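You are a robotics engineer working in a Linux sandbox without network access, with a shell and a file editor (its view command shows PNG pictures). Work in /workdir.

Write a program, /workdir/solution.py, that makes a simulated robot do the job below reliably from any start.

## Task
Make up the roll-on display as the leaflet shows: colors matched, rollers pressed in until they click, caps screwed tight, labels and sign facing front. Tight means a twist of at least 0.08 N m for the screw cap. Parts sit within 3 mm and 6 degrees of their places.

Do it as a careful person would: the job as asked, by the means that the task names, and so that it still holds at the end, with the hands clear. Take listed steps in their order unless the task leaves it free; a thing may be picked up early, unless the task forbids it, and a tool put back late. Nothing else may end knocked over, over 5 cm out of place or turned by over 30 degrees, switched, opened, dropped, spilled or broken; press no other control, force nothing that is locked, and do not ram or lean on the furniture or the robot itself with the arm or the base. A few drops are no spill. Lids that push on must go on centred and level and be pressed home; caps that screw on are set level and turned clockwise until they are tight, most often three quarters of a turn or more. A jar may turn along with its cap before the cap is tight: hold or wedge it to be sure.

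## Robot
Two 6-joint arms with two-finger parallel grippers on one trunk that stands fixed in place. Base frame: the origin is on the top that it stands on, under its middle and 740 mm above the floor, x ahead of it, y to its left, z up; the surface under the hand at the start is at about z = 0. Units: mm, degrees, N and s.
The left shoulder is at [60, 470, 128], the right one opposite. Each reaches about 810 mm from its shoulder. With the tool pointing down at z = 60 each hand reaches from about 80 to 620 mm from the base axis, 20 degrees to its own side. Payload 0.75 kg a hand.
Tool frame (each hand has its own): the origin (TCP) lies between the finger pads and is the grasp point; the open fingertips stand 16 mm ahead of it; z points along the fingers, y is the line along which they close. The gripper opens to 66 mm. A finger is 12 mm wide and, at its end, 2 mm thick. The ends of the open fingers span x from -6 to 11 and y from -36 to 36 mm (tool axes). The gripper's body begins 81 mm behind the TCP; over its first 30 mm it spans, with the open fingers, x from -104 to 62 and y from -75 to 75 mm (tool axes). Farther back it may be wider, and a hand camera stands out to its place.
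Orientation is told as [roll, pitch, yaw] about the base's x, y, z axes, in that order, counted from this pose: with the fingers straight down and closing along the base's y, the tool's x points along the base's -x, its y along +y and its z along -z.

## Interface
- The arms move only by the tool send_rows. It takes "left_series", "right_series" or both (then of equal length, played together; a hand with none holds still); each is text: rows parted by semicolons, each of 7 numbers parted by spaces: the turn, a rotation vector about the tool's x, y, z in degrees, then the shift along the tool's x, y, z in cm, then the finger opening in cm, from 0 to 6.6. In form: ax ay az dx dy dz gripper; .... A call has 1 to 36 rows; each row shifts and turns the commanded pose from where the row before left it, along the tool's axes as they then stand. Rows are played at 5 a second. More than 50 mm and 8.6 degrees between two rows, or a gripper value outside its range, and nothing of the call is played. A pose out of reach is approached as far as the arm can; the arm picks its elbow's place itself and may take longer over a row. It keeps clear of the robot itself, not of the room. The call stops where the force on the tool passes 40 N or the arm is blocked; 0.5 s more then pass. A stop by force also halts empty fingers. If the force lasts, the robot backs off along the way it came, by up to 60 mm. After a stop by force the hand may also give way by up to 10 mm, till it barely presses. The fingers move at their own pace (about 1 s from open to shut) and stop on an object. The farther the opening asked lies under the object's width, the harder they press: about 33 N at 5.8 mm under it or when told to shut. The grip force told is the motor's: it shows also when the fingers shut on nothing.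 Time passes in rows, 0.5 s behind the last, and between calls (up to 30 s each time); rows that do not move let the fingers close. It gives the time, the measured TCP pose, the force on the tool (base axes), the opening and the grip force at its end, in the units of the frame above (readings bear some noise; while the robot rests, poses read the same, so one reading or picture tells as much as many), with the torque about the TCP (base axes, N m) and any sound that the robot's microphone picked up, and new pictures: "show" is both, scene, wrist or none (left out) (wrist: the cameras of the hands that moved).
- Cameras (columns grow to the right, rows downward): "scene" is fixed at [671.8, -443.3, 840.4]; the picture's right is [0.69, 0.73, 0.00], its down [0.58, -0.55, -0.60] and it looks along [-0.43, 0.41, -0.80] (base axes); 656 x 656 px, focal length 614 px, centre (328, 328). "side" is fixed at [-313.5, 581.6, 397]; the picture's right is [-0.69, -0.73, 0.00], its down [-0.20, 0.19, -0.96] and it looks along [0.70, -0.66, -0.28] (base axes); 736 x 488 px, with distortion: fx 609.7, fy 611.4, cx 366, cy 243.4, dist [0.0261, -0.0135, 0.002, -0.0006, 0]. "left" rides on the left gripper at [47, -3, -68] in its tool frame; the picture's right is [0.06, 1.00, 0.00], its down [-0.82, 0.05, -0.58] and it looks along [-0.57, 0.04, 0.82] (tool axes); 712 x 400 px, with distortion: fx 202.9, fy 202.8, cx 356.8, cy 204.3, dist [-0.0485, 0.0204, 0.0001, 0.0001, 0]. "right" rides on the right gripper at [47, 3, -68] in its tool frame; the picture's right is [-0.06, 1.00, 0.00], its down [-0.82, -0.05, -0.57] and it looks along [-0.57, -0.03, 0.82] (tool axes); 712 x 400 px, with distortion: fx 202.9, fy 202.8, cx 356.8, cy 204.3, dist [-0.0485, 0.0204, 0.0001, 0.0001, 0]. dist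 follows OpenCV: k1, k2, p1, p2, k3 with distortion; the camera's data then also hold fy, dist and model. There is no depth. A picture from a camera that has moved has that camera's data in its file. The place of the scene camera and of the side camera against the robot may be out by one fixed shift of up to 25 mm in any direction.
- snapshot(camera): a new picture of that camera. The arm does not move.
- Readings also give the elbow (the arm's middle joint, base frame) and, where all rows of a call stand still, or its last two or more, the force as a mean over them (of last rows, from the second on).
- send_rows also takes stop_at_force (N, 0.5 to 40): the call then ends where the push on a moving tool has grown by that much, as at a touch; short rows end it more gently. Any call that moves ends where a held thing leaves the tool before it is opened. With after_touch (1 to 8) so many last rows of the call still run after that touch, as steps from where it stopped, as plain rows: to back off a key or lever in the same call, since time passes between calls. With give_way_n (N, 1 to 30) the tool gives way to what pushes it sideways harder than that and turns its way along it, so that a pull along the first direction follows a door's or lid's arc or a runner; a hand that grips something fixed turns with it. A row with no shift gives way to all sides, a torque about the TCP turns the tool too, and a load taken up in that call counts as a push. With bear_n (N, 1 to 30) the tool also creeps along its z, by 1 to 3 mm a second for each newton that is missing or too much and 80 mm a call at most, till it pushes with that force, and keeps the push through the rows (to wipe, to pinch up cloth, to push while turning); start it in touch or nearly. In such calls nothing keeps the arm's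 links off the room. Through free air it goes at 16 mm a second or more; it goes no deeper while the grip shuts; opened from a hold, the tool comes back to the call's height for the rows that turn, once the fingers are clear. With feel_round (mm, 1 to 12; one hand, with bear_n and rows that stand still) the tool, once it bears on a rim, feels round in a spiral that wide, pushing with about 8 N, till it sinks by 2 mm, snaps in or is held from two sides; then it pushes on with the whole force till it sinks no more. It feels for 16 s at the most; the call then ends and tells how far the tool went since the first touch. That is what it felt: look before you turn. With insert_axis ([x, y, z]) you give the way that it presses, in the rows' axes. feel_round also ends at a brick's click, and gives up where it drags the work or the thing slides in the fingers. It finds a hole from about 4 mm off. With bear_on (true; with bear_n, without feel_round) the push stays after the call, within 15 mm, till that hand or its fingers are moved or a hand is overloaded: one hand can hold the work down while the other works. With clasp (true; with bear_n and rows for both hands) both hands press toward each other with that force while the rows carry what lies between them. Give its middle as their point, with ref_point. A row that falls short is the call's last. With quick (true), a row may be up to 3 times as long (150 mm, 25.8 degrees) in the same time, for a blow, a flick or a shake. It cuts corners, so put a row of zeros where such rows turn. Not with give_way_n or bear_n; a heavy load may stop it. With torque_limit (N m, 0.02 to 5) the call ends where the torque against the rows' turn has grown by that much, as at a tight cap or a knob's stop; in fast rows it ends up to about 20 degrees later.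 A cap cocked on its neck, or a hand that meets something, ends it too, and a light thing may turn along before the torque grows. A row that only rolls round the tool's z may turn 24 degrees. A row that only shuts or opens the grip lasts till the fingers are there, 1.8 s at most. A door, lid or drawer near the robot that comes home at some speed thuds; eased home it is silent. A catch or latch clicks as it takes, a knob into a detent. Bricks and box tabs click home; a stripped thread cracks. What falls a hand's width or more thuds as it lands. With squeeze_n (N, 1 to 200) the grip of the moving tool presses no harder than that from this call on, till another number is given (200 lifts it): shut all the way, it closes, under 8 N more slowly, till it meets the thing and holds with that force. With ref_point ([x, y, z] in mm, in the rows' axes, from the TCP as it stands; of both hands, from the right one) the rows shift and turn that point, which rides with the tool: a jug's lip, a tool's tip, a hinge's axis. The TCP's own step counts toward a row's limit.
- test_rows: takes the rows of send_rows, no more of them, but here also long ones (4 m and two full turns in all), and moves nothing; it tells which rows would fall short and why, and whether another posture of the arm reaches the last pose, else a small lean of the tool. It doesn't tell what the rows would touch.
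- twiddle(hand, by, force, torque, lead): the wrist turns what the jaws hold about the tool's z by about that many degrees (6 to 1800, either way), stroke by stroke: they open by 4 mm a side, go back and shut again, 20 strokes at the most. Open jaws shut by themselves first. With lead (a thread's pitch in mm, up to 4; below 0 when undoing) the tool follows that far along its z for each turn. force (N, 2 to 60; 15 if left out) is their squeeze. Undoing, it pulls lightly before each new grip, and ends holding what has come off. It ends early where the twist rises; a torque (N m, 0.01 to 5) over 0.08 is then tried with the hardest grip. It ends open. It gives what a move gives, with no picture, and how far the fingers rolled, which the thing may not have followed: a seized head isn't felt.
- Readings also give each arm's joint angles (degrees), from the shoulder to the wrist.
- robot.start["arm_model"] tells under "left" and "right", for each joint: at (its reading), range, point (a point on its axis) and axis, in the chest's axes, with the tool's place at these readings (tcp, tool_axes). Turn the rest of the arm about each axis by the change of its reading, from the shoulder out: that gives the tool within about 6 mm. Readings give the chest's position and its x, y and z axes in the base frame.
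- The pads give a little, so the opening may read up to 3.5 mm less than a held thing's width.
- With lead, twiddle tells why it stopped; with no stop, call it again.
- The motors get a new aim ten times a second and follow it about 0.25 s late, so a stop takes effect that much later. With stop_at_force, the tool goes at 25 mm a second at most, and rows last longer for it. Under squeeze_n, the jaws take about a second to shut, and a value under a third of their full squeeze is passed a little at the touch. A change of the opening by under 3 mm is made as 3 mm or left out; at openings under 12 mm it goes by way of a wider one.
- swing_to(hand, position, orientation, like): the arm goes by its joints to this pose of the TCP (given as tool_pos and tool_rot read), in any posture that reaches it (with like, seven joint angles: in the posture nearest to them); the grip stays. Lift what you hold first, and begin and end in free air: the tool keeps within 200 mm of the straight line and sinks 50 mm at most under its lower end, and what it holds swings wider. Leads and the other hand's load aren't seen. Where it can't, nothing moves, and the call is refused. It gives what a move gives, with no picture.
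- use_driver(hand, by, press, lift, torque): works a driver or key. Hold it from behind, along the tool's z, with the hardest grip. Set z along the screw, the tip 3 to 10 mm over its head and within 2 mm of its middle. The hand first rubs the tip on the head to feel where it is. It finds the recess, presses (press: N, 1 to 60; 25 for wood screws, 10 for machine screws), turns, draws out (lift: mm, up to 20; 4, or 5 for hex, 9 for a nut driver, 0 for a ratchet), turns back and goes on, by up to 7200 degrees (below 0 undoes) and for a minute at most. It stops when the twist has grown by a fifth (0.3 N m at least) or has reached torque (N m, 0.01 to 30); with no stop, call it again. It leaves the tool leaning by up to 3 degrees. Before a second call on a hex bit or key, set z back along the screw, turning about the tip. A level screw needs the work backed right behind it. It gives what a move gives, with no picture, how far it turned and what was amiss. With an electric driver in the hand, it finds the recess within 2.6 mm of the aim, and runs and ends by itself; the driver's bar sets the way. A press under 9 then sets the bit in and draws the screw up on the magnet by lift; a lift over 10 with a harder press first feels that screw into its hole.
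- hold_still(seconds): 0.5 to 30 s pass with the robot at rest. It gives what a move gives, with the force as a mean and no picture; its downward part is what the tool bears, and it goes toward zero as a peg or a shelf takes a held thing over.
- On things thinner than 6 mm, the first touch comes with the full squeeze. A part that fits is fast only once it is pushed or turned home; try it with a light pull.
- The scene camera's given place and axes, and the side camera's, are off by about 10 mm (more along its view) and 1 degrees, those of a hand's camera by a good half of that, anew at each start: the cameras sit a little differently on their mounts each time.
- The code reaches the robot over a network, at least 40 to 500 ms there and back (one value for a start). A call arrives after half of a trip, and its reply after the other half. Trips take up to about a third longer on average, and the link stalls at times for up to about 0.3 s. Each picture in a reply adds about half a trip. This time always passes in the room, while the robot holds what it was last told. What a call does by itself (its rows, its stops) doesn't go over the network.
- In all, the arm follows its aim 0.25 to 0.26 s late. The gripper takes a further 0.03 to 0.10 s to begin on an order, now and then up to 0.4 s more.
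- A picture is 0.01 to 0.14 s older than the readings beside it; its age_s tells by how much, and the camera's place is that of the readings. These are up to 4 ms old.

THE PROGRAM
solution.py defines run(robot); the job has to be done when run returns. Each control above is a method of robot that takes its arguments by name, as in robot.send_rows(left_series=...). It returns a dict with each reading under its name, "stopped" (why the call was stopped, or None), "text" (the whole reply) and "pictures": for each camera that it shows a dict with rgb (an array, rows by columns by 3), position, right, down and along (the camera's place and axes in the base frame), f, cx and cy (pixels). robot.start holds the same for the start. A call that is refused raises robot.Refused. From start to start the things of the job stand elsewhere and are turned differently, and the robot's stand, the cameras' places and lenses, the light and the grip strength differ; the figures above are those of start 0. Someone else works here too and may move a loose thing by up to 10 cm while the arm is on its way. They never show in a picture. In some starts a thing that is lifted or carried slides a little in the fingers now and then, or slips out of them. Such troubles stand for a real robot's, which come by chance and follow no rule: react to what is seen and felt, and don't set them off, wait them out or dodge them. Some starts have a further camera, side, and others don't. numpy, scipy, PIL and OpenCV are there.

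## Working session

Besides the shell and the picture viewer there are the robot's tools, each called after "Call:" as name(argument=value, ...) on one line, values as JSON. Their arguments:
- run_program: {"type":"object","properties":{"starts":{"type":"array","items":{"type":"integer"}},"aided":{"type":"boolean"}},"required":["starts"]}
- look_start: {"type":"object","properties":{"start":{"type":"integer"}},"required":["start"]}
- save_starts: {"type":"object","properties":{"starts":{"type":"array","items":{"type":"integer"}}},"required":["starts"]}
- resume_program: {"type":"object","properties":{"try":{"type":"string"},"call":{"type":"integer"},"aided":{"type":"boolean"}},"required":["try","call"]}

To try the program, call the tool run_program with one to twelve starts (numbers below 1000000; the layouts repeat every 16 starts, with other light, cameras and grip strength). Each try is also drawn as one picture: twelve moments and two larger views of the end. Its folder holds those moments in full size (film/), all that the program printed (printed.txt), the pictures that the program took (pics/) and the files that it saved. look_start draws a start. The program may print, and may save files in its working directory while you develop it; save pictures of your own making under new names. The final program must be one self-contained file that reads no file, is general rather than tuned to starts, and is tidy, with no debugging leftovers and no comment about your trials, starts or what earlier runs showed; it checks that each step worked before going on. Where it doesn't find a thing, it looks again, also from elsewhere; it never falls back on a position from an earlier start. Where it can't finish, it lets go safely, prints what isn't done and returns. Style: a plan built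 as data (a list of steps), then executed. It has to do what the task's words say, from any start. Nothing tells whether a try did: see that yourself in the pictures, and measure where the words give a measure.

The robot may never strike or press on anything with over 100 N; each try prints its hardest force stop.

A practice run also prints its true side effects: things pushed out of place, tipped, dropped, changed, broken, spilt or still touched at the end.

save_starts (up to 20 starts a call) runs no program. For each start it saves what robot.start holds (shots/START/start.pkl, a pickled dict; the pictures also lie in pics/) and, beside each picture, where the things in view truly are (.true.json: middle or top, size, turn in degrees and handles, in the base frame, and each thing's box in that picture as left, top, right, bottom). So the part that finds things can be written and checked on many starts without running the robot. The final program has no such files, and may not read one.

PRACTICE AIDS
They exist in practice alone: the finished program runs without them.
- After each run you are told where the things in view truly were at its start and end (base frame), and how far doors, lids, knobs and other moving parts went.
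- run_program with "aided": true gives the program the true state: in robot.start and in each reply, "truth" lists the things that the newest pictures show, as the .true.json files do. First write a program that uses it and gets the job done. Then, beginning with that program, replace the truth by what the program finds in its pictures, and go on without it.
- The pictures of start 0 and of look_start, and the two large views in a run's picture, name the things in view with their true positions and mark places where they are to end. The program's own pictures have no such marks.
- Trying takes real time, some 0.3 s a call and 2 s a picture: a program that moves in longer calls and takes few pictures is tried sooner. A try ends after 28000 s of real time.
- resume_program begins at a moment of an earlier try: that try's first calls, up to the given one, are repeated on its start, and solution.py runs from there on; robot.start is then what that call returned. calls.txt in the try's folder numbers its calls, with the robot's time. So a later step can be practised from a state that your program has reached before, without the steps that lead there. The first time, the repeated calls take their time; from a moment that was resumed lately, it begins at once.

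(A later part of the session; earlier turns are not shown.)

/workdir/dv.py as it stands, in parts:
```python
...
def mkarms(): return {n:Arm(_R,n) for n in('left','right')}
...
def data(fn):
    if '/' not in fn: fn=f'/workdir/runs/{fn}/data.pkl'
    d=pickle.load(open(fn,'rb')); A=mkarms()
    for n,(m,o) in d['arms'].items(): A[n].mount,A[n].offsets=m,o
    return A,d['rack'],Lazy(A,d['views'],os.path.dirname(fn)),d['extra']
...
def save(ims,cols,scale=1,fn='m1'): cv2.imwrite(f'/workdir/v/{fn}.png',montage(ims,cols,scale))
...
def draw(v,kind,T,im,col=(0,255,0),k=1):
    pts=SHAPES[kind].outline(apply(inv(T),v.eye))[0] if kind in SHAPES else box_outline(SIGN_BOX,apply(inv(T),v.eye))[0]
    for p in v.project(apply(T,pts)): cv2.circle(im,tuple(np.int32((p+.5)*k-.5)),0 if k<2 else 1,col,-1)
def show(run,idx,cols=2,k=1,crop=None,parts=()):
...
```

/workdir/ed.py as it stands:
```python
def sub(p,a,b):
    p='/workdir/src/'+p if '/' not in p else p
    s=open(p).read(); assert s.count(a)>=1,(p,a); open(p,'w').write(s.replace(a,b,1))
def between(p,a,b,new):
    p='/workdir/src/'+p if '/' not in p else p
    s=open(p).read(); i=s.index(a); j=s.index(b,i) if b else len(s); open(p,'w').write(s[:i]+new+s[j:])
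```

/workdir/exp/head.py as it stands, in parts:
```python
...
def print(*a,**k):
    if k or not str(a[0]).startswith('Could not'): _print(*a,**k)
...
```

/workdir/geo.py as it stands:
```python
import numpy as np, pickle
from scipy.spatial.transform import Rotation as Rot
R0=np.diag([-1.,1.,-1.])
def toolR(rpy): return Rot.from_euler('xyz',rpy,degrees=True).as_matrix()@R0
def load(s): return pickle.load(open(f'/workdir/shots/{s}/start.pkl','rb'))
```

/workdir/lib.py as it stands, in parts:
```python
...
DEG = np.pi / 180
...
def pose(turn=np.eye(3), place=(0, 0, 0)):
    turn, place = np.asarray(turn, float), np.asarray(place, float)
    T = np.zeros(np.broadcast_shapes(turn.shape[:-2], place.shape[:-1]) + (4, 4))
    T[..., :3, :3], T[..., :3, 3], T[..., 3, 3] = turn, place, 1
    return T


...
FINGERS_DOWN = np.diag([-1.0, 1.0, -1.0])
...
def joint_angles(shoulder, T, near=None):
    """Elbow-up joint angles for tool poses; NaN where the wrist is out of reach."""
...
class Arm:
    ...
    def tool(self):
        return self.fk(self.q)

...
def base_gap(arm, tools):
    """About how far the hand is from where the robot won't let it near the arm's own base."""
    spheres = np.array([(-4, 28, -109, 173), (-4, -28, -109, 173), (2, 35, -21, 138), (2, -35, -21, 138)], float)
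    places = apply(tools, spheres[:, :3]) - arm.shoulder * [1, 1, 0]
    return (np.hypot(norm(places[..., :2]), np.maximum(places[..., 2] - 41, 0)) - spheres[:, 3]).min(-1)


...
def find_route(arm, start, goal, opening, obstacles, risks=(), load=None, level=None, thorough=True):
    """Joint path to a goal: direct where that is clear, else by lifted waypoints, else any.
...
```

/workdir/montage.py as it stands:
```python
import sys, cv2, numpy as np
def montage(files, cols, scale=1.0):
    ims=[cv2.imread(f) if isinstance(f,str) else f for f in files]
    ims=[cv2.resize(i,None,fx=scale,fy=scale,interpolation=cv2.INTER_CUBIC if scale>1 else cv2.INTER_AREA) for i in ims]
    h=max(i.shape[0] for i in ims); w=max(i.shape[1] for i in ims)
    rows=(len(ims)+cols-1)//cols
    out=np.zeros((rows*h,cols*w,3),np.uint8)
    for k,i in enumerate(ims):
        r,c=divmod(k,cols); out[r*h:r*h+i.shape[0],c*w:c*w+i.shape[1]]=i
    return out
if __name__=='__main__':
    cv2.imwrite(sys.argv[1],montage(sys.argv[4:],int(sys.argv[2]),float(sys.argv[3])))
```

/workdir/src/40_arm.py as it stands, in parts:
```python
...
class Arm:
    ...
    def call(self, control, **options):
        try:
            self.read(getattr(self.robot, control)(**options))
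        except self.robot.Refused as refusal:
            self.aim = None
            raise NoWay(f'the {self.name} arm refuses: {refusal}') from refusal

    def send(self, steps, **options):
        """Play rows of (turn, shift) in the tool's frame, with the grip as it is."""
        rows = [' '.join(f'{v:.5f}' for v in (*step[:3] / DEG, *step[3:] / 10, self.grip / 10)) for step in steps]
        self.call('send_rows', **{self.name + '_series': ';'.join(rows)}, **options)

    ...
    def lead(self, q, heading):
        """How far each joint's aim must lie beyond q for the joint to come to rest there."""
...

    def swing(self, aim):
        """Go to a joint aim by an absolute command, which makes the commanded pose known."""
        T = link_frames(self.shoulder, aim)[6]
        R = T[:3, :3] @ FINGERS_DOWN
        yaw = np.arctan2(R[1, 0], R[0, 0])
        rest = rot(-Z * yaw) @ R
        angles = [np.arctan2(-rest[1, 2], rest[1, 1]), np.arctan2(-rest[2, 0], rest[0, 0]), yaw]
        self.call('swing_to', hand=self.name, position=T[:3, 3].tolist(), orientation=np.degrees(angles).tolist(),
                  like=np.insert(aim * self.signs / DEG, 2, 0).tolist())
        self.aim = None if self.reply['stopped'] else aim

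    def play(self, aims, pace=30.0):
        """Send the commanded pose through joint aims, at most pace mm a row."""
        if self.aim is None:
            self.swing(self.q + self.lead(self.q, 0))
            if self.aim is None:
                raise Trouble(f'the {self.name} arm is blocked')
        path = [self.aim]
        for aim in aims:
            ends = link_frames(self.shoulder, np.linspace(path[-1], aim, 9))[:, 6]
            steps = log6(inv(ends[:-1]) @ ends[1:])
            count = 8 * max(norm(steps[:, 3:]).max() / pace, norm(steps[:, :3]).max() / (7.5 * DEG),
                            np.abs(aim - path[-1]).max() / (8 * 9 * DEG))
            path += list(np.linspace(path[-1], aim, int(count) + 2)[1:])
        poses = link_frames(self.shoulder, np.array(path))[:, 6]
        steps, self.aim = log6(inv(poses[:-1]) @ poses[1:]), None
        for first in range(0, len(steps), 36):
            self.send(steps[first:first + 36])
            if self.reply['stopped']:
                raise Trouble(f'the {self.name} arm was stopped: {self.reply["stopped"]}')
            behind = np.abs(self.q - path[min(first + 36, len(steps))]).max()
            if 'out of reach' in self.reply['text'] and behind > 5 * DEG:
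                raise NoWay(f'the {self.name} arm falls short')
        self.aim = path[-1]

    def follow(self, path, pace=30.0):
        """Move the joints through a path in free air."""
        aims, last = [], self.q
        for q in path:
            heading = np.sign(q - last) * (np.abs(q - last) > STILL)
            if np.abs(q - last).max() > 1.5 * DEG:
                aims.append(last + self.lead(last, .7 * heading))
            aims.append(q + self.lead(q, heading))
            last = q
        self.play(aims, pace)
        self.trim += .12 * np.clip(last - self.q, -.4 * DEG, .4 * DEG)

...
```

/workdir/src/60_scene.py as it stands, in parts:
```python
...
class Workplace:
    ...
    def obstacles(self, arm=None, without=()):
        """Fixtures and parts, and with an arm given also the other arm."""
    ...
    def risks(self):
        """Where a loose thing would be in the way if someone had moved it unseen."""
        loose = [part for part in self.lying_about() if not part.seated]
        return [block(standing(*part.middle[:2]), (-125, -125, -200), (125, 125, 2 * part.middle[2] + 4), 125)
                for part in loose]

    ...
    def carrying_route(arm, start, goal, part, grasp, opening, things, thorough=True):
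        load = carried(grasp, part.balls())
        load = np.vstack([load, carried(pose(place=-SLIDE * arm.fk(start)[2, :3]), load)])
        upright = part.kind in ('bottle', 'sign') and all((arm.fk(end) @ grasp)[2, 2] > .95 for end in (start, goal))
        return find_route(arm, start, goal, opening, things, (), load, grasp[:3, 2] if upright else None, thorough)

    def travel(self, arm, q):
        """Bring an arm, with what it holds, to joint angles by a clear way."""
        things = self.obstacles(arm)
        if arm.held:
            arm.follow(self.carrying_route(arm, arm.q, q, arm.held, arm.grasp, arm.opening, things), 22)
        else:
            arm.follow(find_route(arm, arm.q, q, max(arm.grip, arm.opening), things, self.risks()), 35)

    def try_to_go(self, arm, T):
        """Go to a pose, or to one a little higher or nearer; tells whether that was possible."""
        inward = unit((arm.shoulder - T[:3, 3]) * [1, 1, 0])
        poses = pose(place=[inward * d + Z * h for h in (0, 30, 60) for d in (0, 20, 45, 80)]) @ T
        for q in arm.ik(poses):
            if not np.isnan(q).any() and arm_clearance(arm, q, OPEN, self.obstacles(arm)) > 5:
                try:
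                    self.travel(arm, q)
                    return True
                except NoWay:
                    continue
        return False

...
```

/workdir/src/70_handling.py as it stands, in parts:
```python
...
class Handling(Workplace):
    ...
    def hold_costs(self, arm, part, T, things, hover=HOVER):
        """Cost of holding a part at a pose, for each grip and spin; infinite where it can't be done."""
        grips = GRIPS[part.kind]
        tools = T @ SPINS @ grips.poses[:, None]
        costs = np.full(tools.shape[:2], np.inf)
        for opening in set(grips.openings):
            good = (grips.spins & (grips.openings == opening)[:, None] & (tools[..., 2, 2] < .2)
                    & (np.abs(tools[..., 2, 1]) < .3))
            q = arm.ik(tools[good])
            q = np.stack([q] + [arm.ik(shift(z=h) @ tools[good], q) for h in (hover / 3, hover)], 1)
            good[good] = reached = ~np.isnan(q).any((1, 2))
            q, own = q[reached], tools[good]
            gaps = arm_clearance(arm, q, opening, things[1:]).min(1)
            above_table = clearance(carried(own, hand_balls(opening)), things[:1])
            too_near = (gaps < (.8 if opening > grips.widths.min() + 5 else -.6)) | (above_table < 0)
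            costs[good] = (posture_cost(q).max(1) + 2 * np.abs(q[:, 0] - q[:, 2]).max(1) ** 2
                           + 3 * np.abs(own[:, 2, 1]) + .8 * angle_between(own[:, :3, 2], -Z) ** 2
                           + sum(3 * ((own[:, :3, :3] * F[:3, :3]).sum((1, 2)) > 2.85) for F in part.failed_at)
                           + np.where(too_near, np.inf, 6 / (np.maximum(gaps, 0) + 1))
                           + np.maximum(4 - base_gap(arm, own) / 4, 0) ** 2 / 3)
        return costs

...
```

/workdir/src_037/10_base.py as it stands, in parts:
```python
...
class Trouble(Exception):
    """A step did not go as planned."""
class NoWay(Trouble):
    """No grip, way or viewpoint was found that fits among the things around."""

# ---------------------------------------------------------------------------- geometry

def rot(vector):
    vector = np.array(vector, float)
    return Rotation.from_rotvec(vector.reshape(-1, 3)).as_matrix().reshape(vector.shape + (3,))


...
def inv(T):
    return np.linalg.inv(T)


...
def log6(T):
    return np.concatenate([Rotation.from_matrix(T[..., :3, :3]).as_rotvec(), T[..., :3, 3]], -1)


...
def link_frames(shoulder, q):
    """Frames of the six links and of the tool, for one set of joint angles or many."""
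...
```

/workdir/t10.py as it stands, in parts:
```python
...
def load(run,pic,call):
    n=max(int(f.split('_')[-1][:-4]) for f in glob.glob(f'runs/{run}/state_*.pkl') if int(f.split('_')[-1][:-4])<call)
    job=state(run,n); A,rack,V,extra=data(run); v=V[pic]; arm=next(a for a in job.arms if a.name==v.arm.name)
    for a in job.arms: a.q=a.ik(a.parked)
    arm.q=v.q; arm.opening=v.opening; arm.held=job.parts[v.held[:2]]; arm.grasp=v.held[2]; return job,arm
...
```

```bash
cd /workdir && cat > t14.py <<'E'
from dv import *
import re
A=mkarms()
pat=re.compile(r'(\d+) (\w+) (\w+) ([\d.]+) rows (\d+) (\[.*?\]) (\[.*?\]) F (\[.*?\]) o ([\d.-]+) ([\d.-]+)')
def T_of(r): return pose(Rotation.from_euler('xyz',eval(r[6]),degrees=True).as_matrix()@FINGERS_DOWN,eval(r[5]))
for f in sorted(glob.glob('runs/03[378]_start*/log.txt')):
    R=[pat.match(l).groups() for l in open(f) if pat.match(l)]
    G=[(round(float(base_gap(A[r[2]],T_of(r))),1),int(r[0])) for r in R]
    low=[g for g in G if g[0]<14]
    if low: print(f.split('/')[1],len(low),sorted(low)[:3], [g for g in G if g[1] in (1087,1088,1095,1104,1105,1108)] if '038_start39' in f else '')
E
timeout 250 python3 t14.py; sed -n 866,872p runs/037_start16/log.txt | cut -c1-170;  sed -n 1019,1022p runs/037_start19/log.txt | cut -c1-170; sed -n 400,402p runs/038_start28/log.txt | cut -c1-170; sed -n 449,451p runs/038_start34/log.txt | cut -c1-170
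```

```text
033_start10 2 [(12.1, 267), (12.9, 266)] 
033_start11 2 [(3.7, 109), (3.9, 108)] 
033_start12 8 [(10.0, 798), (11.2, 796), (11.2, 799)] 
033_start14 3 [(8.5, 763), (10.1, 762), (10.3, 761)] 
033_start4 25 [(1.6, 1075), (1.7, 1080), (2.0, 1079)] 
033_start5 5 [(8.6, 735), (9.0, 734), (10.1, 732)] 
033_start7 9 [(7.5, 1208), (8.3, 1204), (8.4, 1205)] 
037_start20 13 [(-0.8, 1034), (-0.0, 1033), (1.6, 1032)] 
037_start21 8 [(8.0, 763), (8.9, 762), (9.2, 760)] 
037_start23 2 [(9.4, 970), (9.9, 969)] 
037_start24 2 [(12.6, 82), (13.4, 81)] 
037_start31 13 [(5.8, 690), (5.8, 693), (5.8, 694)] 
038_start26 3 [(8.0, 310), (8.0, 311), (8.3, 309)] 
038_start27 14 [(-7.0, 114), (-6.7, 113), (-2.8, 110)] 
038_start28 10 [(10.2, 842), (10.9, 841), (11.2, 838)] 
038_start36 15 [(1.3, 826), (2.2, 821), (2.2, 825)] 
038_start37 12 [(7.5, 644), (8.0, 642), (8.0, 643)] 
038_start39 91 [(8.1, 1107), (8.2, 1106), (8.3, 1124)] [(16.7, 1087), (12.4, 1088), (10.9, 1095), (9.9, 1104), (8.7, 1105), (8.5, 1108)]
866 send_rows right 1643.1 rows 1 [196.7, -408.6, 139.3] [1.0, -30.8, 141.6] F [0.5, 0.3, 1.4] o 65.9 0.0
867 send_rows right 1647.4 rows 1 [196.2, -408.2, 138.6] [1.1, -30.9, 141.6] F [-0.3, 0.3, 1.6] o 34.0 0.1
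868 send_rows right 1652.3 rows 17 [163.1, -376.9, 89.9] [25.1, 16.4, 90.0] F [0.8, -0.5, 1.3] o 34.0 0.1
869 hold_still right 1653.7 rows 1 [163.0, -376.8, 89.3] [25.1, 16.6, 90.0] F [-0.3, -0.2, 2.3] o 34.0 0.1
870 hold_still right 1655.0 rows 1 [162.9, -376.9, 89.1] [25.2, 16.6, 90.0] F [0.3, 0.3, 2.0] o 34.0 0.1
871 swing_to right 1656.1 rows 1 [162.6, -376.8, 89.0] [25.1, 16.7, 90.0] F [0.2, 1.3, -0.4] o 34.0 0.0
872 send_rows right 1657.5 rows 3 [162.0, -377.3, 107.6] [25.2, 16.8, 90.0] F [-0.7, 0.0, -2.0] o 34.0 0.1
1019 send_rows right 1717.8 rows 1 [206.2, -251.8, 58.7] [2.4, -0.1, -131.9] F [0.1, 0.2, -2.5] o 25.0 33.2
1020 send_rows right 1721.7 rows 36 [276.2, -54.5, 120.0] [-51.3, -6.5, 148.4] F [-1.1, -2.7, 0.5] o 25.0 33.0
1021 hold_still right 1722.8 rows 1 [276.2, -53.7, 120.7] [-51.4, -6.6, 148.4] F [-2.6, -3.4, 1.1] o 24.6 32.5
1022 hold_still right 1724.0 rows 1 [276.4, -53.5, 121.0] [-51.5, -6.6, 148.4] F [-2.0, -2.3, 0.8] o 24.6 32.7
400 send_rows left 731.6 rows 1 [325.9, 27.7, 58.1] [-1.5, 15.8, -142.3] F [-0.3, 0.4, -2.0] o 16.1 33.2
401 send_rows left 736.0 rows 21 [349.6, -0.0, 136.1] [31.8, -50.1, -97.3] F [0.7, -3.3, -0.7] o 16.1 33.1
402 hold_still right 737.2 rows 1 [291.4, -445.3, 272.3] [2.6, 1.0, 1.0] F [0.7, 0.7, -0.1] o 66.0 0.0
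449 send_rows left 712.0 rows 1 [347.4, 122.4, 140.5] [-5.3, -68.4, -38.5] F [0.3, -0.5, -1.8] o 37.5 0.1
450 send_rows left 714.0 rows 18 [344.0, 84.8, 174.7] [-8.3, -59.6, -43.4] F [-2.4, 2.1, -0.5] o 37.5 0.0
451 hold_still right 715.1 rows 1 [300.1, -460.7, 274.6] [-4.6, -0.2, -1.5] F [0.7, -0.6, 0.5] o 65.9 0.1
```

```bash
cd /workdir && cat > t14.py <<'E'
from dv import *
import re
A=mkarms()
pat=re.compile(r'(\d+) (\w+) (\w+) ([\d.]+) rows (\d+) (\[.*?\]) (\[.*?\]) F (\[.*?\]) o ([\d.-]+) ([\d.-]+)')
def T_of(r): return pose(Rotation.from_euler('xyz',eval(r[6]),degrees=True).as_matrix()@FINGERS_DOWN,eval(r[5]))
for run,n in (('037_start19',1020),('038_start28',401),('038_start34',450),('037_start16',868),('038_start39',1105)):
    R={int(l.split()[0]):pat.match(l).groups() for l in open(f'runs/{run}/log.txt') if pat.match(l)}
    for k in (n-1,n):
        r=R[k]; a=A[r[2]]; print(run,k,joint_angles(a.shoulder,T_of(r))/DEG, round(float(base_gap(a,T_of(r))),1))
E
timeout 250 python3 t14.py; grep -B12 'TROUBLE.*falls short' runs/038_start28/out.txt runs/038_start34/out.txt | cut -c20-200 | grep -v 'pic\|refit\|hover'; python3 - <<'E'
import pickle
d=pickle.load(open('/workdir/probeS.pkl','rb')); print(type(d),len(d)); print(d[0] if isinstance(d,list) else list(d)[:5])
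E
grep -l probeS /workdir/*.py /workdir/exp/*.py
```

```text
037_start19 1019 [  57.96   -7.37  133.03   -2.87   54.88 -168.48] 113.7
037_start19 1020 [  61.97    2.51  124.6    44.02    1.82 -126.7 ] 213.9
038_start28 400 [-64.77  39.99  63.38  15.23  81.93  74.48] 338.0
038_start28 401 [-58.36  14.04 108.09   0.4    0.9   23.38] 307.7
038_start34 449 [-54.74  -0.39 136.09 -23.13 -25.68  15.05] 203.6
038_start34 450 [-53.94  -2.02 123.17 -36.46  -1.37  31.14] 256.8
037_start16 867 [   0.29  -21.89  135.18   17.83   92.29 -144.97] 33.9
037_start16 868 [ 37.51 -13.14 137.72   3.19  84.96 -49.94] 14.7
038_start39 1104 [ 53.37   3.77 146.06 -40.11  69.34 152.36] 9.9
038_start39 1105 [ 53.19   4.13 146.26 -40.27  68.68 152.63] 8.7
t.txt-  at [-0.1 -0.1 -0.1] [-0.2 -0.3  0.1] 15.952275676695109
t.txt-  shut 16.1 33.4
t.txt-  held [np.float64(0.97), np.float64(0.93)] 44
t.txt-  in hand [-0.   0.8  0.1] [1.1 0.1 0.6] 16.1
t.txt-   ! 401 send_rows {'left hand out of reach, approached as far as the arm can': "row 16 (row 16: the arm can't take that pose from this posture; short by 5.0 mm and 3.0 degree
t.txt:TROUBLE press in the lavender roller | the left arm falls short

t.txt-  held [np.float64(0.69), np.float64(0.7)] 34
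t.txt-  SLID 0.72
t.txt-  in hand [-0.  -0.7 -0. ] [ 0.   0.2 -0.2] 17.6
t.txt-  neck 81 [0.4 0.2 0.5]
t.txt-  sink 9.0 [0.7 1.1 8. ] [ 0.3 -0.6  2.5]
t.txt-  sink 6.3 [0.6 0.3 4.5] [-1.8 -0.2  1.2]
t.txt-  sink 3.6 [-0.9  0.3  2.5] [ 0.7 -1.1  1.8]
t.txt-  sink 0.9 [1.2 0.5 1.6] [-1.1  1.7  2.3]
t.txt-  touch 0.40000000000000036 [-0.1 -0.6  1.1] [ 0.9 -0.7  4.7]
t.txt-  touch -2.0999999999999996 [ 0.6 -0.1  1.2] [-0.1 -1.2  4.3]
t.txt-put on lavender plug 1.2
t.txt-   ! 450 send_rows {'left hand out of reach, approached as far as the arm can': "row 7 (row 7: the arm can't take that pose from this posture; short by 10.0 mm and 5.0 degrees
t.txt:TROUBLE press in the lavender roller | the left arm falls short
<class 'list'> 540
('right', np.float64(154.0), array([[-7.97640368e-01, -2.94754071e-01, -5.26203269e-01,
         6.87579261e+01],
       [-2.56919622e-01,  9.55384908e-01, -1.45711997e-01,
        -3.16249232e+02],
       [ 5.45675866e-01,  1.89661740e-02, -8.37781674e-01,
         2.00000000e+01],
       [ 0.00000000e+00,  0.00000000e+00,  0.00000000e+00,
         1.00000000e+00]]), np.int64(34), array([ 1.01384423, -0.06283646,  2.58234939,  0.42592364,  1.10775145,
        0.42191249]), array([ 0.05686965,  0.99838161, -0.        ]))
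```

```bash
cd /workdir && cat > p1.py <<'E'
from ed import *
sub('10_base.py','''

# ---------------------------------------------------------------------------- geometry''','''

class FellShort(NoWay):
    """An arm could not follow its rows."""


# ---------------------------------------------------------------------------- geometry''')
f='40_arm.py'
sub(f,"""            raise NoWay(f'the {self.name} arm refuses: {refusal}') from refusal
""","""            raise NoWay(f'the {self.name} arm refuses: {refusal}') from refusal
        if self.reply['stopped']:
            self.aim = None
""")
between(f,"    def swing(self, aim):","        for aim in aims:",'''    def anchor(self):
        """Make the commanded pose known by an absolute command to stay put; gives its joint aim.

        Close to the robot's body that is refused, and the aim stays a guess till the arm has moved off.
        """
        aim = self.q + self.lead(self.q, 0)
        T = link_frames(self.shoulder, aim)[6]
        R = T[:3, :3] @ FINGERS_DOWN
        yaw = np.arctan2(R[1, 0], R[0, 0])
        rest = rot(-Z * yaw) @ R
        angles = [np.arctan2(-rest[1, 2], rest[1, 1]), np.arctan2(-rest[2, 0], rest[0, 0]), yaw]
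        with contextlib.suppress(NoWay):
            self.call('swing_to', hand=self.name, position=T[:3, 3].tolist(), orientation=np.degrees(angles).tolist(),
                      like=np.insert(aim * self.signs / DEG, 2, 0).tolist())
            if self.reply['stopped']:
                raise Trouble(f'the {self.name} arm is blocked')
            self.aim = aim
        return aim

    def play(self, aims, pace=30.0):
        """Send the commanded pose through joint aims, at most pace mm a row."""
        path = [self.anchor() if self.aim is None else self.aim]
''')
between(f,"        steps, self.aim = log6(inv(poses[:-1])","    def follow(self",'''        steps = log6(inv(poses[:-1]) @ poses[1:])
        for first in range(0, len(steps), 36):
            self.send(steps[first:first + 36])
            if self.reply['stopped']:
                raise Trouble(f'the {self.name} arm was stopped: {self.reply["stopped"]}')
            if 'out of reach' in self.reply['text']:
                self.aim = None
                raise FellShort(f'the {self.name} arm falls short')
        if self.aim is not None:
            self.aim = path[-1]

''')
between('60_scene.py',"    def travel(self, arm, q):","    def try_to_go(",'''    def travel(self, arm, q, tries=2):
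        """Bring an arm, with what it holds, to joint angles by a clear way; anew from where it falls short."""
        things = self.obstacles(arm)
        try:
            if arm.held:
                arm.follow(self.carrying_route(arm, arm.q, q, arm.held, arm.grasp, arm.opening, things), 22)
            else:
                arm.follow(find_route(arm, arm.q, q, max(arm.grip, arm.opening), things, self.risks()), 35)
        except FellShort:
            if tries == 1:
                raise
            self.travel(arm, q, tries - 1)

''')
sub('70_handling.py',"np.maximum(4 - base_gap(arm, own) / 4, 0) ** 2 / 3)","np.maximum(25 - base_gap(arm, own), 0) ** 2 / 80)")
E
python3 p1.py; grep -n 'swing\|\.aim' src/*.py exp/*.py | grep -v '^exp/[^h]' | cut -c1-150; F='s/np.float64//g; s/array//g; s/np\.//g; s/  */ /g'; grep -B42 -A12 'TROUBLE.*does not face' runs/038_start34/out.txt | sed "$F" | grep -v 'touch\|sink' | cut -c1-160; echo; grep -B14 -A14 'TROUBLE.*not seen in the f' runs/038_start37/out.txt | sed "$F" | cut -c1-160
```

```text
src/10_base.py:168:    """Fingers down, turned by yaw; tilt swings the fingertips away from the camera's side."""
src/40_arm.py:27:        self.aim, self.grip = None, OPEN
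src/40_arm.py:70:            self.aim = None
src/40_arm.py:73:            self.aim = None
src/40_arm.py:105:            self.call('swing_to', hand=self.name, position=T[:3, 3].tolist(), orientation=np.degrees(angles).tolist(),
src/40_arm.py:109:            self.aim = aim
src/40_arm.py:114:        path = [self.anchor() if self.aim is None else self.aim]
src/40_arm.py:128:                self.aim = None
src/40_arm.py:130:        if self.aim is not None:
src/40_arm.py:131:            self.aim = path[-1]
src/80_job.py:181:            arm.aim, clicked = None, 'snap' in arm.heard or 'click' in arm.heard
src/80_job.py:209:            arm.aim = None
find lemon bottle 0.81 (([206.4, 218.8, 38.1]), False_)
find lemon plug 0.81 (([427.8, 213.6, 9.5]), True_)
find lemon cap 0.86 (([ 274.2, -465. , 16.3]), False_)
find mint bottle 0.83 (([222.9, 341.9, 38.7]), False_)
find mint plug 0.83 (([163.6, -54.4, 9.1]), True_)
find mint cap 0.88 (([ 248.5, -252.2, 12.6]), True_)
find juniper bottle 0.8 (([248.2, 403.1, 38.1]), False_)
find juniper plug 0.7 (([452. , 82.8, 9.8]), True_)
find juniper cap 0.83 (([ 295.6, -371.1, 18.3]), False_)
===== find the rack and the parts call 70 wall 216
 pic 27 call 72
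locate lavender bottle 1 [((0.94), ([284.7, 274.5, 39.1]), False_), ((0.93), ([283.7, 274. , 37.6]), False_)]
logo [nan 0. 0.9 nan]
plan lavender bottle left direct 1.06 grip 3 tilts [0, 0] [352.7 117.2 8. ]
 pic 28 call 77
 refit lavender bottle 28 0.75
 hover [0.1 0.1 0.4] [-0.4 0.6 -0.1]
 pic 29 call 80
 refit lavender bottle 35 0.83
 hover [ 0. 0.1 -0.1] [ 0.1 -0. -0.4]
 at [ 0.1 -0.2 -0. ] [-0.4 0.1 -1.2] 47.02982389207287
 shut 29.2 33.7
 pic 30 call 86
 held [(0.95)] 36
 in hand [ 0. -0.7 -0. ] [-0.2 -0.1 0.1] 29.2
 pic 31 call 88
 held [(0.93)] 25
 in hand [-0.2 1.3 0.1] [0.4 0. 0.6] 29.2
 pic 32 call 90
 held [(0.86)] 27
 SLID 0.9
 in hand [ 0.8 7.1 -0.1] [ 0.7 -0.3 6.9] 29.2
 rack 27 [ 0.7 0. -0. ]
 pic 33 call 103
 refit lavender bottle 20 0.81
 rack 107 [ 0. 0.5 -0.2]
check bottle (([-0.1, 0.1, -2.7]), ([-0.6, 3.9, 3. ]), ([ 0., nan, nan, nan]))
TROUBLE stand the lavender bottle in its pocket | the lavender bottle does not face front
 pic 34 call 108
locate rose bottle 1 [((0.83), ([98.3, 16.2, 36.8]), False_), ((0.83), ([98.4, 16.3, 36.7]), False_)]
logo [nan nan 0. 0.]
 pic 35 call 110
logo [nan 0.9 0. 0. ]
plan rose bottle right direct 2.37 grip 6 tilts [45, 45] [352.7 59.2 8. ]
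 pic 36 call 113
 refit rose bottle 30 0.9
 hover [ 0. -0. -0.6] [-0.6 0.2 0.3]
 pic 37 call 115
 refit rose bottle 26 0.91
 hover [ 0. -0. -0.5] [0. 0.1 0.3]

 pic 88 call 366
logo [nan 0. 0. 0.]
plan mint bottle right direct 0.86 grip 3 tilts [0, 0] [ 403.6 -162.2 8. ]
 pic 89 call 369
 refit mint bottle 29 0.86
 hover [ 0.1 -0. 2.4] [ 0.1 0. -0.3]
 pic 90 call 371
 refit mint bottle 37 0.89
 hover [-0.1 -0. -1.9] [ 0.5 -0. -0.9]
 at [-0. -0.1 0. ] [0.1 0.8 0.6] 46.52453750844067
 shut 29.3 32.8
 pic 91 call 376
 held [(0.0)] 0
 SLID 0.02
TROUBLE stand the mint bottle in its pocket | the mint bottle is not seen in the fingers
 pic 92 call 380
 held [(0.0)] 0
 SLID 0.02
 touch 20.0 [ 3.3 9.4 38.4] [ 2. 6.4 22.9]
 pic 93 call 389
locate mint bottle 1 [((0.93), ([202.4, 9.8, 37.5]), False_), ((0.93), ([202.4, 9.8, 37.5]), False_)]
logo [nan 0. nan nan]
 pic 94 call 392
logo [0.9 0. nan 0. ]
plan mint bottle right direct 0.87 grip 3 tilts [0, 0] [ 403.6 -162.2 8. ]
 pic 95 call 396
 refit mint bottle 39 0.87
 hover [ 0.1 -0.1 -0.3] [ 0.3 0.2 -0.2]
 pic 96 call 398
```

```bash
cd /workdir && timeout 100 python3 -c "
from dv import *
ims=[]
for run,idx in (('038_start34',[27,30,32,33]),('038_start37',[90,91,92,93])):
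    A,rack,V,extra=data(f'runs/{run}/data.pkl')
    for i in idx:
        v=V[i]; im=np.ascontiguousarray(v.rgb[...,::-1])
        if v.held: draw(v,v.held[0],v.tool@v.held[2],im)
        cv2.putText(im,f'{run} {i}',(3,14),0,.5,(0,255,255)); ims.append(im)
save(ims,2)
"; F='s/np.float64//g; s/array//g; s/np\.//g; s/  */ /g'; grep -A32 'TROUBLE.*does not face' runs/038_start34/out.txt | grep -c lav; grep 'lavender bottle' runs/038_start34/out.txt | sed "$F" | cut -c1-140| sed -n 6,30p; sed -n 372,388p runs/038_start37/log.txt | cut -c1-150; grep -n 'mint bottle' runs/038_start37/out.txt | sed "$F" | cut -c1-140 | head -20
```

```text
3
 refit lavender bottle 20 0.81
TROUBLE stand the lavender bottle in its pocket | the lavender bottle does not face front
missed? lavender bottle False
missed? lavender bottle False
locate lavender bottle 1 [((0.8), ([326.4, 121.9, 44.7]), True_), ((0.8), ([326.4, 122. , 44.7]), True_)]
locate lavender bottle 2 [((0.82), ([326.5, 122. , 44.9]), True_), ((0.81), ([326.5, 122. , 44.9]), True_)]
plan lavender bottle left relay 5.53 grip 6 tilts [-45, 45] [160. 0. 0.]
 refit lavender bottle 28 0.94
 refit lavender bottle 22 0.93
locate lavender bottle 1 [((0.92), ([160.6, -1.5, 37.6]), False_), ((0.92), ([160.6, -1.5, 37.6]), False_)]
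plan lavender bottle left direct 1.24 grip 3 tilts [0, 0] [352.7 117.2 8. ]
 refit lavender bottle 37 0.74
 refit lavender bottle 38 0.83
 refit lavender bottle 24 0.91
===== stand the lavender bottle in its pocket call 408 wall 591
 refit lavender bottle 34 0.92
 refit lavender bottle 29 0.92
372 send_rows right 599.4 rows 2 [202.6, -0.9, 57.8] [-3.9, 2.3, 91.2] F [0.4, 0.7, 1.6] o 50.2 0.0
373 send_rows right 600.6 rows 3 [202.9, -0.3, 44.2] [-3.9, 2.2, 91.3] F [0.3, 0.0, 1.8] o 50.2 0.2
374 send_rows right 601.8 rows 1 [202.7, -0.8, 43.4] [-3.9, 2.3, 91.3] F [-1.9, -3.3, 3.0] o 29.3 32.8
375 send_rows right 604.2 rows 9 [202.3, -1.2, 84.0] [-3.9, 2.5, 91.2] F [-0.7, -0.8, -1.8] o 22.8 0.0
376 send_rows right 605.0 rows 1 [202.7, -0.6, 85.8] [-4.0, 2.4, 91.2] F [0.6, -0.6, -0.4] o 19.4 33.3
377 hold_still right 606.6 rows 1 [202.6, -0.5, 86.6] [-4.0, 2.3, 91.2] F [0.1, 0.2, -1.1] o 19.4 32.6
378 hold_still right 607.7 rows 1 [202.7, -0.4, 87.1] [-4.0, 2.2, 91.2] F [-0.1, 0.9, -3.2] o 19.4 33.6
379 send_rows right 608.5 rows 1 [203.0, 0.3, 90.8] [-4.0, 2.3, 91.1] F [-0.6, -2.0, -3.5] o 19.4 32.6
380 send_rows right 609.3 rows 1 [203.1, 0.5, 91.3] [-4.0, 2.2, 91.1] F [-0.1, -1.8, -2.5] o 19.4 33.0
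381 send_rows right 614.9 rows 5 [205.0, -3.3, 86.0] [-4.6, 0.2, 61.7] F [0.8, 3.5, 0.3] o 19.4 32.9
382 send_rows right 615.9 rows 2 [206.4, 2.4, 83.7] [-4.2, -1.5, 61.8] F [2.3, 3.9, 16.8] o 19.4 32.9
383 send_rows right 616.9 rows 2 [207.3, 5.1, 83.4] [-3.9, -2.7, 61.9] F [2.0, 6.4, 22.9] o 19.4 33.3
384 send_rows right 617.9 rows 2 [207.1, 5.5, 83.3] [-3.9, -2.8, 61.9] F [0.6, 0.4, 1.3] o 19.4 32.5
385 send_rows right 619.1 rows 1 [207.1, 5.5, 83.4] [-3.9, -2.7, 61.9] F [0.2, -0.7, -0.3] o 50.5 0.0
386 send_rows right 620.7 rows 5 [206.5, 4.8, 101.4] [-4.0, -2.6, 61.8] F [0.3, -0.4, -2.7] o 50.5 0.1
387 send_rows right 622.1 rows 4 [207.0, 5.2, 124.3] [-4.0, -2.6, 61.5] F [0.6, -1.5, -1.7] o 50.5 0.0
388 send_rows right 623.9 rows 6 [192.5, -47.8, 123.1] [-4.1, -27.7, 84.8] F [1.6, 4.2, -0.4] o 66.1 0.1
41:find mint bottle 0.84 (([409.8, 234.8, 37.9]), False_)
224:locate mint bottle 1 [((0.71), ([408.7, 233. , 37.5]), False_), ((0.71), ([408.5, 232.7, 37.4]), False_)]
226:locate mint bottle 2 [((0.76), ([407.9, 233.9, 39.2]), False_), ((0.75), ([407.5, 233.9, 39.2]), False_)]
228:plan mint bottle left relay 4.18 grip 3 tilts [1, 0] [200. 0. 0.]
230: refit mint bottle 0 0.55
231:TROUBLE stand the mint bottle in its pocket | the mint bottle has left its place
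234:find mint bottle 0.55 None
242:find mint bottle 0.75 (([408.4, 233.3, 39.5]), False_)
282:locate mint bottle 1 [((0.84), ([408.2, 233.2, 37.6]), False_), ((0.84), ([408.4, 234.3, 37.4]), False_)]
284:plan mint bottle left relay 4.25 grip 3 tilts [0, 0] [200. 0. 0.]
286: refit mint bottle 34 0.85
289: refit mint bottle 32 0.91
304:locate mint bottle 1 [((0.93), ([199.4, 0.8, 37.5]), False_), ((0.93), ([199.5, 0.8, 37.5]), False_)]
308:plan mint bottle right direct 0.86 grip 3 tilts [0, 0] [ 403.6 -162.2 8. ]
310: refit mint bottle 29 0.86
313: refit mint bottle 37 0.89
320:TROUBLE stand the mint bottle in its pocket | the mint bottle is not seen in the fingers
326:locate mint bottle 1 [((0.93), ([202.4, 9.8, 37.5]), False_), ((0.93), ([202.4, 9.8, 37.5]), False_)]
330:plan mint bottle right direct 0.87 grip 3 tilts [0, 0] [ 403.6 -162.2 8. ]
332: refit mint bottle 39 0.87
```

View /workdir/v/m1.png

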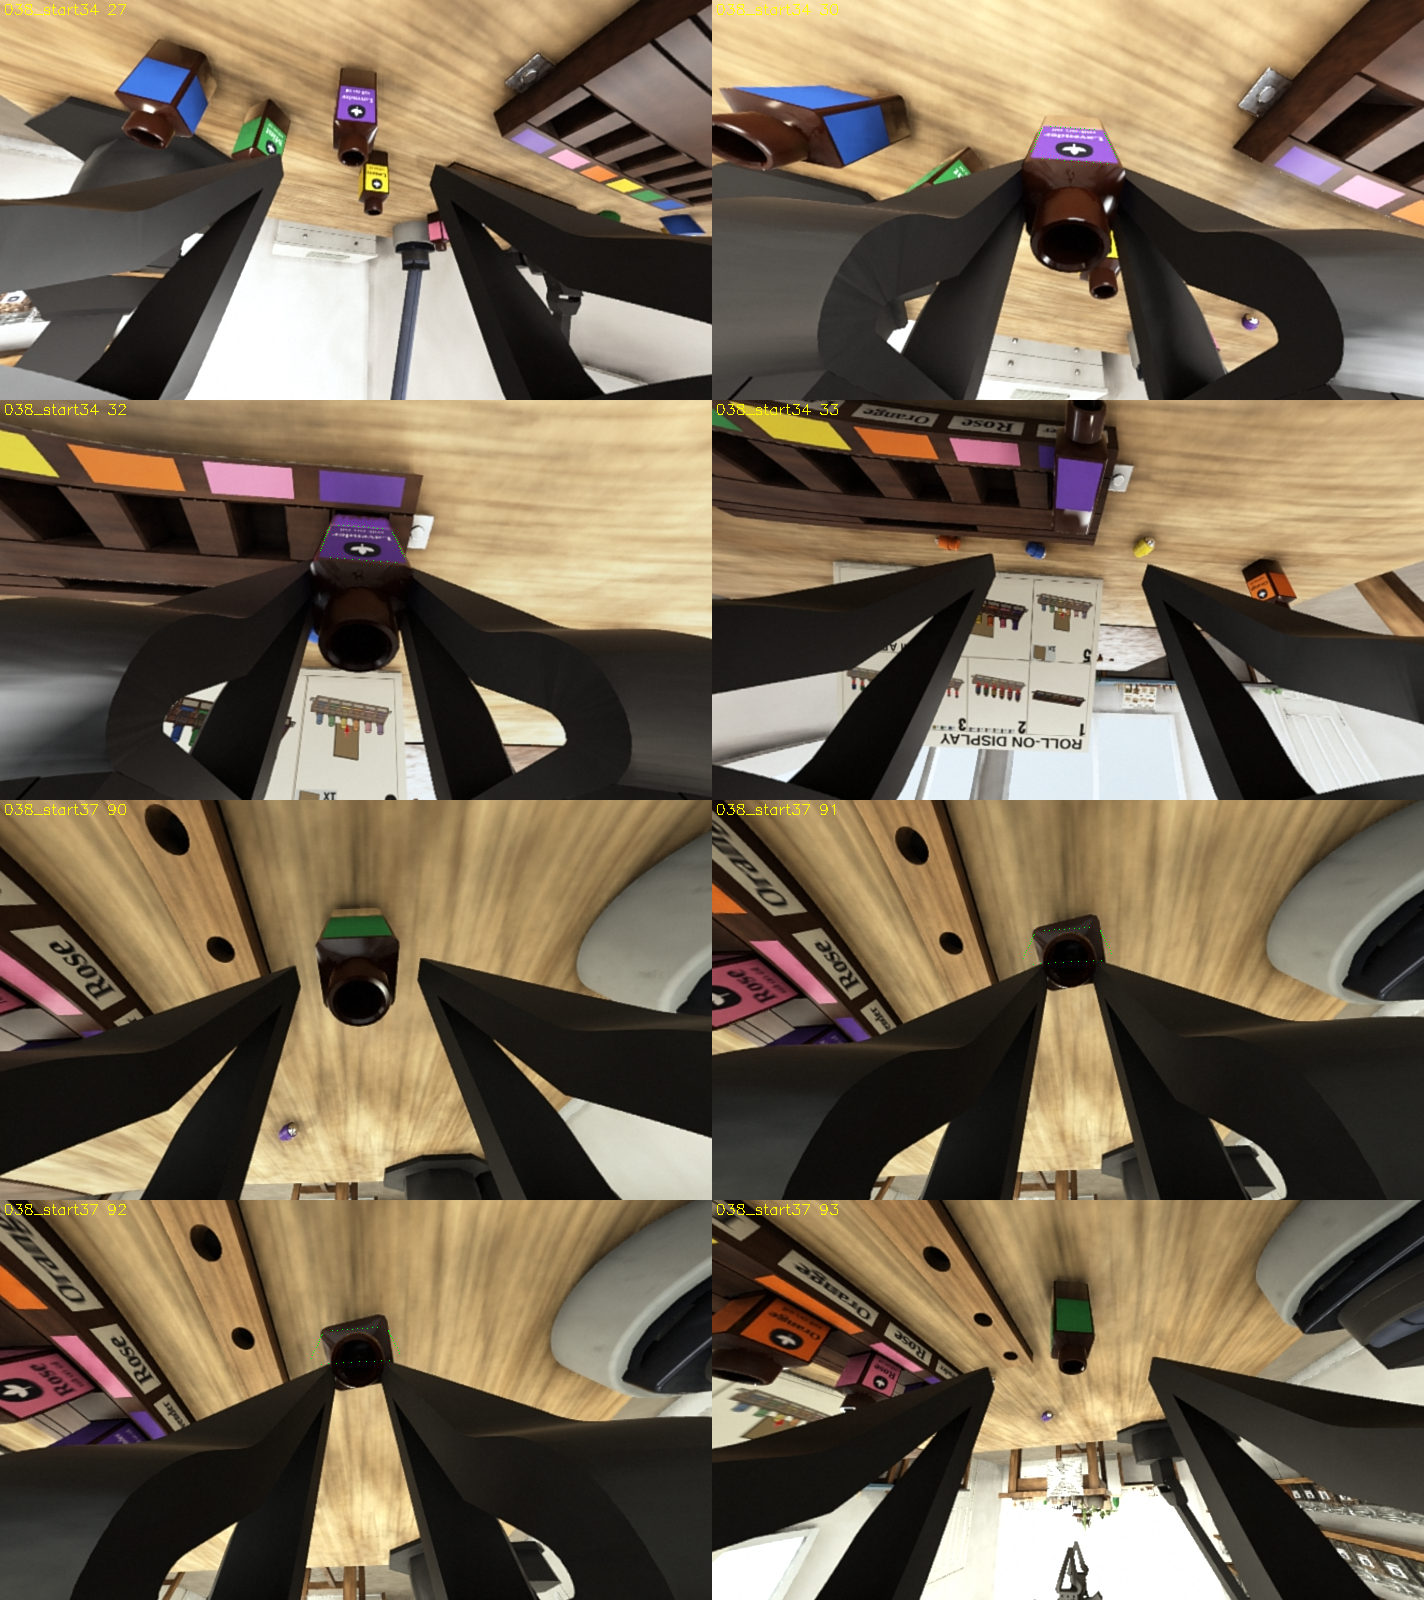

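```bash
cd /workdir && F='s/np.float64//g; s/array//g; s/np\.//g; s/  */ /g'; grep -B20 'TROUBLE.*does not face' runs/038_start34/out.txt | sed "$F" | cut -c1-160; sed -n 86,103p runs/038_start34/log.txt | cut -c1-130; timeout 100 python3 -c "
from dv import *
show('038_start34',[30,31,32],3,3,(280,430,90,290))
"; echo; for f in runs/03[78]_start*/out.txt; do grep -B1 -A1 SLID $f | sed "$F" | grep -v '^--' | paste - - - | awk -v f=$(echo $f | cut -c6-16) '{print f, $0}' | cut -c1-130; done | grep -v 'held \[([0-9.]*), ' 
```

```text
 pic 30 call 86
 held [(0.95)] 36
 in hand [ 0. -0.7 -0. ] [-0.2 -0.1 0.1] 29.2
 pic 31 call 88
 held [(0.93)] 25
 in hand [-0.2 1.3 0.1] [0.4 0. 0.6] 29.2
 pic 32 call 90
 held [(0.86)] 27
 SLID 0.9
 in hand [ 0.8 7.1 -0.1] [ 0.7 -0.3 6.9] 29.2
 rack 27 [ 0.7 0. -0. ]
 sink 22.0 [-0.5 1. 20.1] [ 0.8 -1.1 0.3]
 sink 19.5 [ 0.4 0.6 17.4] [-1.2 1.7 -1.3]
 sink 17.0 [-0.5 -1.2 16.9] [ 1.9 -3.2 -1.2]
 sink 14.5 [ 0.1 0.5 14. ] [ 0. -3. 3.7]
 touch 0.0 [ 1.8 -1.9 13.6] [-4.3 4.7 22.3]
 pic 33 call 103
 refit lavender bottle 20 0.81
 rack 107 [ 0. 0.5 -0.2]
check bottle (([-0.1, 0.1, -2.7]), ([-0.6, 3.9, 3. ]), ([ 0., nan, nan, nan]))
TROUBLE stand the lavender bottle in its pocket | the lavender bottle does not face front
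86 send_rows left 167.4 rows 1 [280.3, 272.0, 90.4] [-0.8, -0.8, -160.8] F [0.1, 1.2, -3.0] o 29.2 32.7
87 send_rows left 172.8 rows 24 [354.7, 116.8, 107.5] [0.3, 0.9, 2.1] F [-2.0, 3.3, -0.3] o 29.2 32.2
88 send_rows left 173.6 rows 1 [354.9, 116.4, 107.4] [0.2, 0.9, 2.2] F [-1.9, 2.5, -0.4] o 29.2 33.5
89 send_rows left 174.9 rows 3 [353.8, 116.5, 87.2] [0.4, 0.0, 2.7] F [1.1, 0.2, 0.8] o 29.2 32.7
90 send_rows left 175.7 rows 1 [353.9, 116.8, 86.7] [0.4, 0.0, 2.7] F [0.3, -0.6, 0.2] o 29.2 33.3
91 send_rows left 177.6 rows 3 [354.4, 116.5, 85.4] [0.7, -7.3, 2.2] F [3.1, -3.8, -1.1] o 29.2 32.9
92 send_rows left 178.9 rows 4 [353.9, 117.6, 80.6] [1.0, -7.6, 2.0] F [0.8, -1.1, 0.3] o 29.2 33.3
93 send_rows left 179.7 rows 1 [355.0, 117.2, 77.9] [1.0, -7.3, 2.2] F [-1.2, 1.7, -1.3] o 29.2 32.8
94 send_rows left 180.8 rows 2 [354.0, 115.6, 77.4] [0.8, -7.5, 2.0] F [1.9, -3.2, -1.2] o 29.2 32.8
95 send_rows left 181.7 rows 2 [354.6, 117.4, 74.5] [0.7, -7.5, 2.2] F [0.0, -3.0, 3.7] o 29.2 32.5
96 send_rows left 182.9 rows 3 [355.5, 115.8, 74.3] [0.0, -8.1, 2.5] F [-3.5, 5.2, 18.2] o 29.2 33.4
97 send_rows left 183.8 rows 1 [355.4, 115.9, 74.1] [-0.3, -8.4, 2.3] F [-4.3, 4.7, 22.3] o 29.2 32.6
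98 send_rows left 184.5 rows 1 [355.4, 115.8, 74.2] [-0.3, -8.4, 2.2] F [-1.6, 2.7, 3.2] o 29.2 33.2
99 send_rows left 185.6 rows 1 [355.2, 115.6, 74.4] [-0.3, -8.4, 2.3] F [-0.5, 0.0, 0.2] o 50.2 0.1
100 send_rows left 187.2 rows 5 [355.4, 115.0, 95.4] [-0.5, -8.4, 2.4] F [-0.3, 1.0, -3.0] o 50.2 0.1
101 send_rows left 188.6 rows 4 [355.9, 114.8, 115.7] [-0.5, -8.5, 2.4] F [0.1, -0.2, -1.5] o 50.2 0.1
102 send_rows left 190.1 rows 4 [310.9, 119.6, 143.2] [-1.2, -29.1, 3.4] F [1.4, -3.5, 0.5] o 65.9 0.0
103 send_rows left 190.8 rows 1 [310.6, 119.8, 143.2] [-1.1, -29.4, 3.2] F [1.0, -2.5, 0.8] o 65.9 0.2

037_start20  held [(0.97)] 26	 SLID 0.99	 in hand [-0. -0.7 -0. ] [ 2.5 -0.1 1.5] 29.0
037_start20  held [(0.93)] 30	 SLID 0.96	 in hand [-0. -2.1 -0.1] [1.7 0. 5.7] 29.0
037_start21  held [(0.94)] 18	 SLID 0.96	 in hand [ 0.1 -1.5 -0.1] [2.7 0. 2. ] 29.1
037_start22  held [(0.91)] 33	 SLID 0.93	 in hand [0.1 5.7 0.3] [ 1.6 -0.2 1.8] 29.1
038_start26  held [(0.97)] 39	 SLID 0.99	 in hand [-0.1 -3.2 0. ] [0.9 0. 0.6] 29.3
038_start34  held [(0.86)] 27	 SLID 0.9	 in hand [ 0.8 7.1 -0.1] [ 0.7 -0.3 6.9] 29.2
038_start34  held [(0.95)] 21	 SLID 0.97	 in hand [-0. -1.5 0. ] [ 2.3 -0. 1.9] 29.2
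038_start35  held [(0.19)] 2	 SLID 0.93	 in hand [ 0.8 -0.6 -1.4] [ 1.2 -0.5 22.4] 29.7
038_start37  held [(0.38)] 5	 SLID 0.93	 in hand [0. 0.4 0.4] [ 9.5 0.2 17.3] 29.3
038_start37  held [(0.86)] 33	 SLID 0.91	 in hand [ 0. -0. -0.] [ 2.5 -0. 5.9] 29.3
038_start37  held [(0.0)] 0	 SLID 0.02	TROUBLE stand the mint bottle in its pocket | the mint bottle is not seen in the fingers
038_start37  held [(0.0)] 0	 SLID 0.02	 touch 20.0 [ 3.3 9.4 38.4] [ 2. 6.4 22.9]
```

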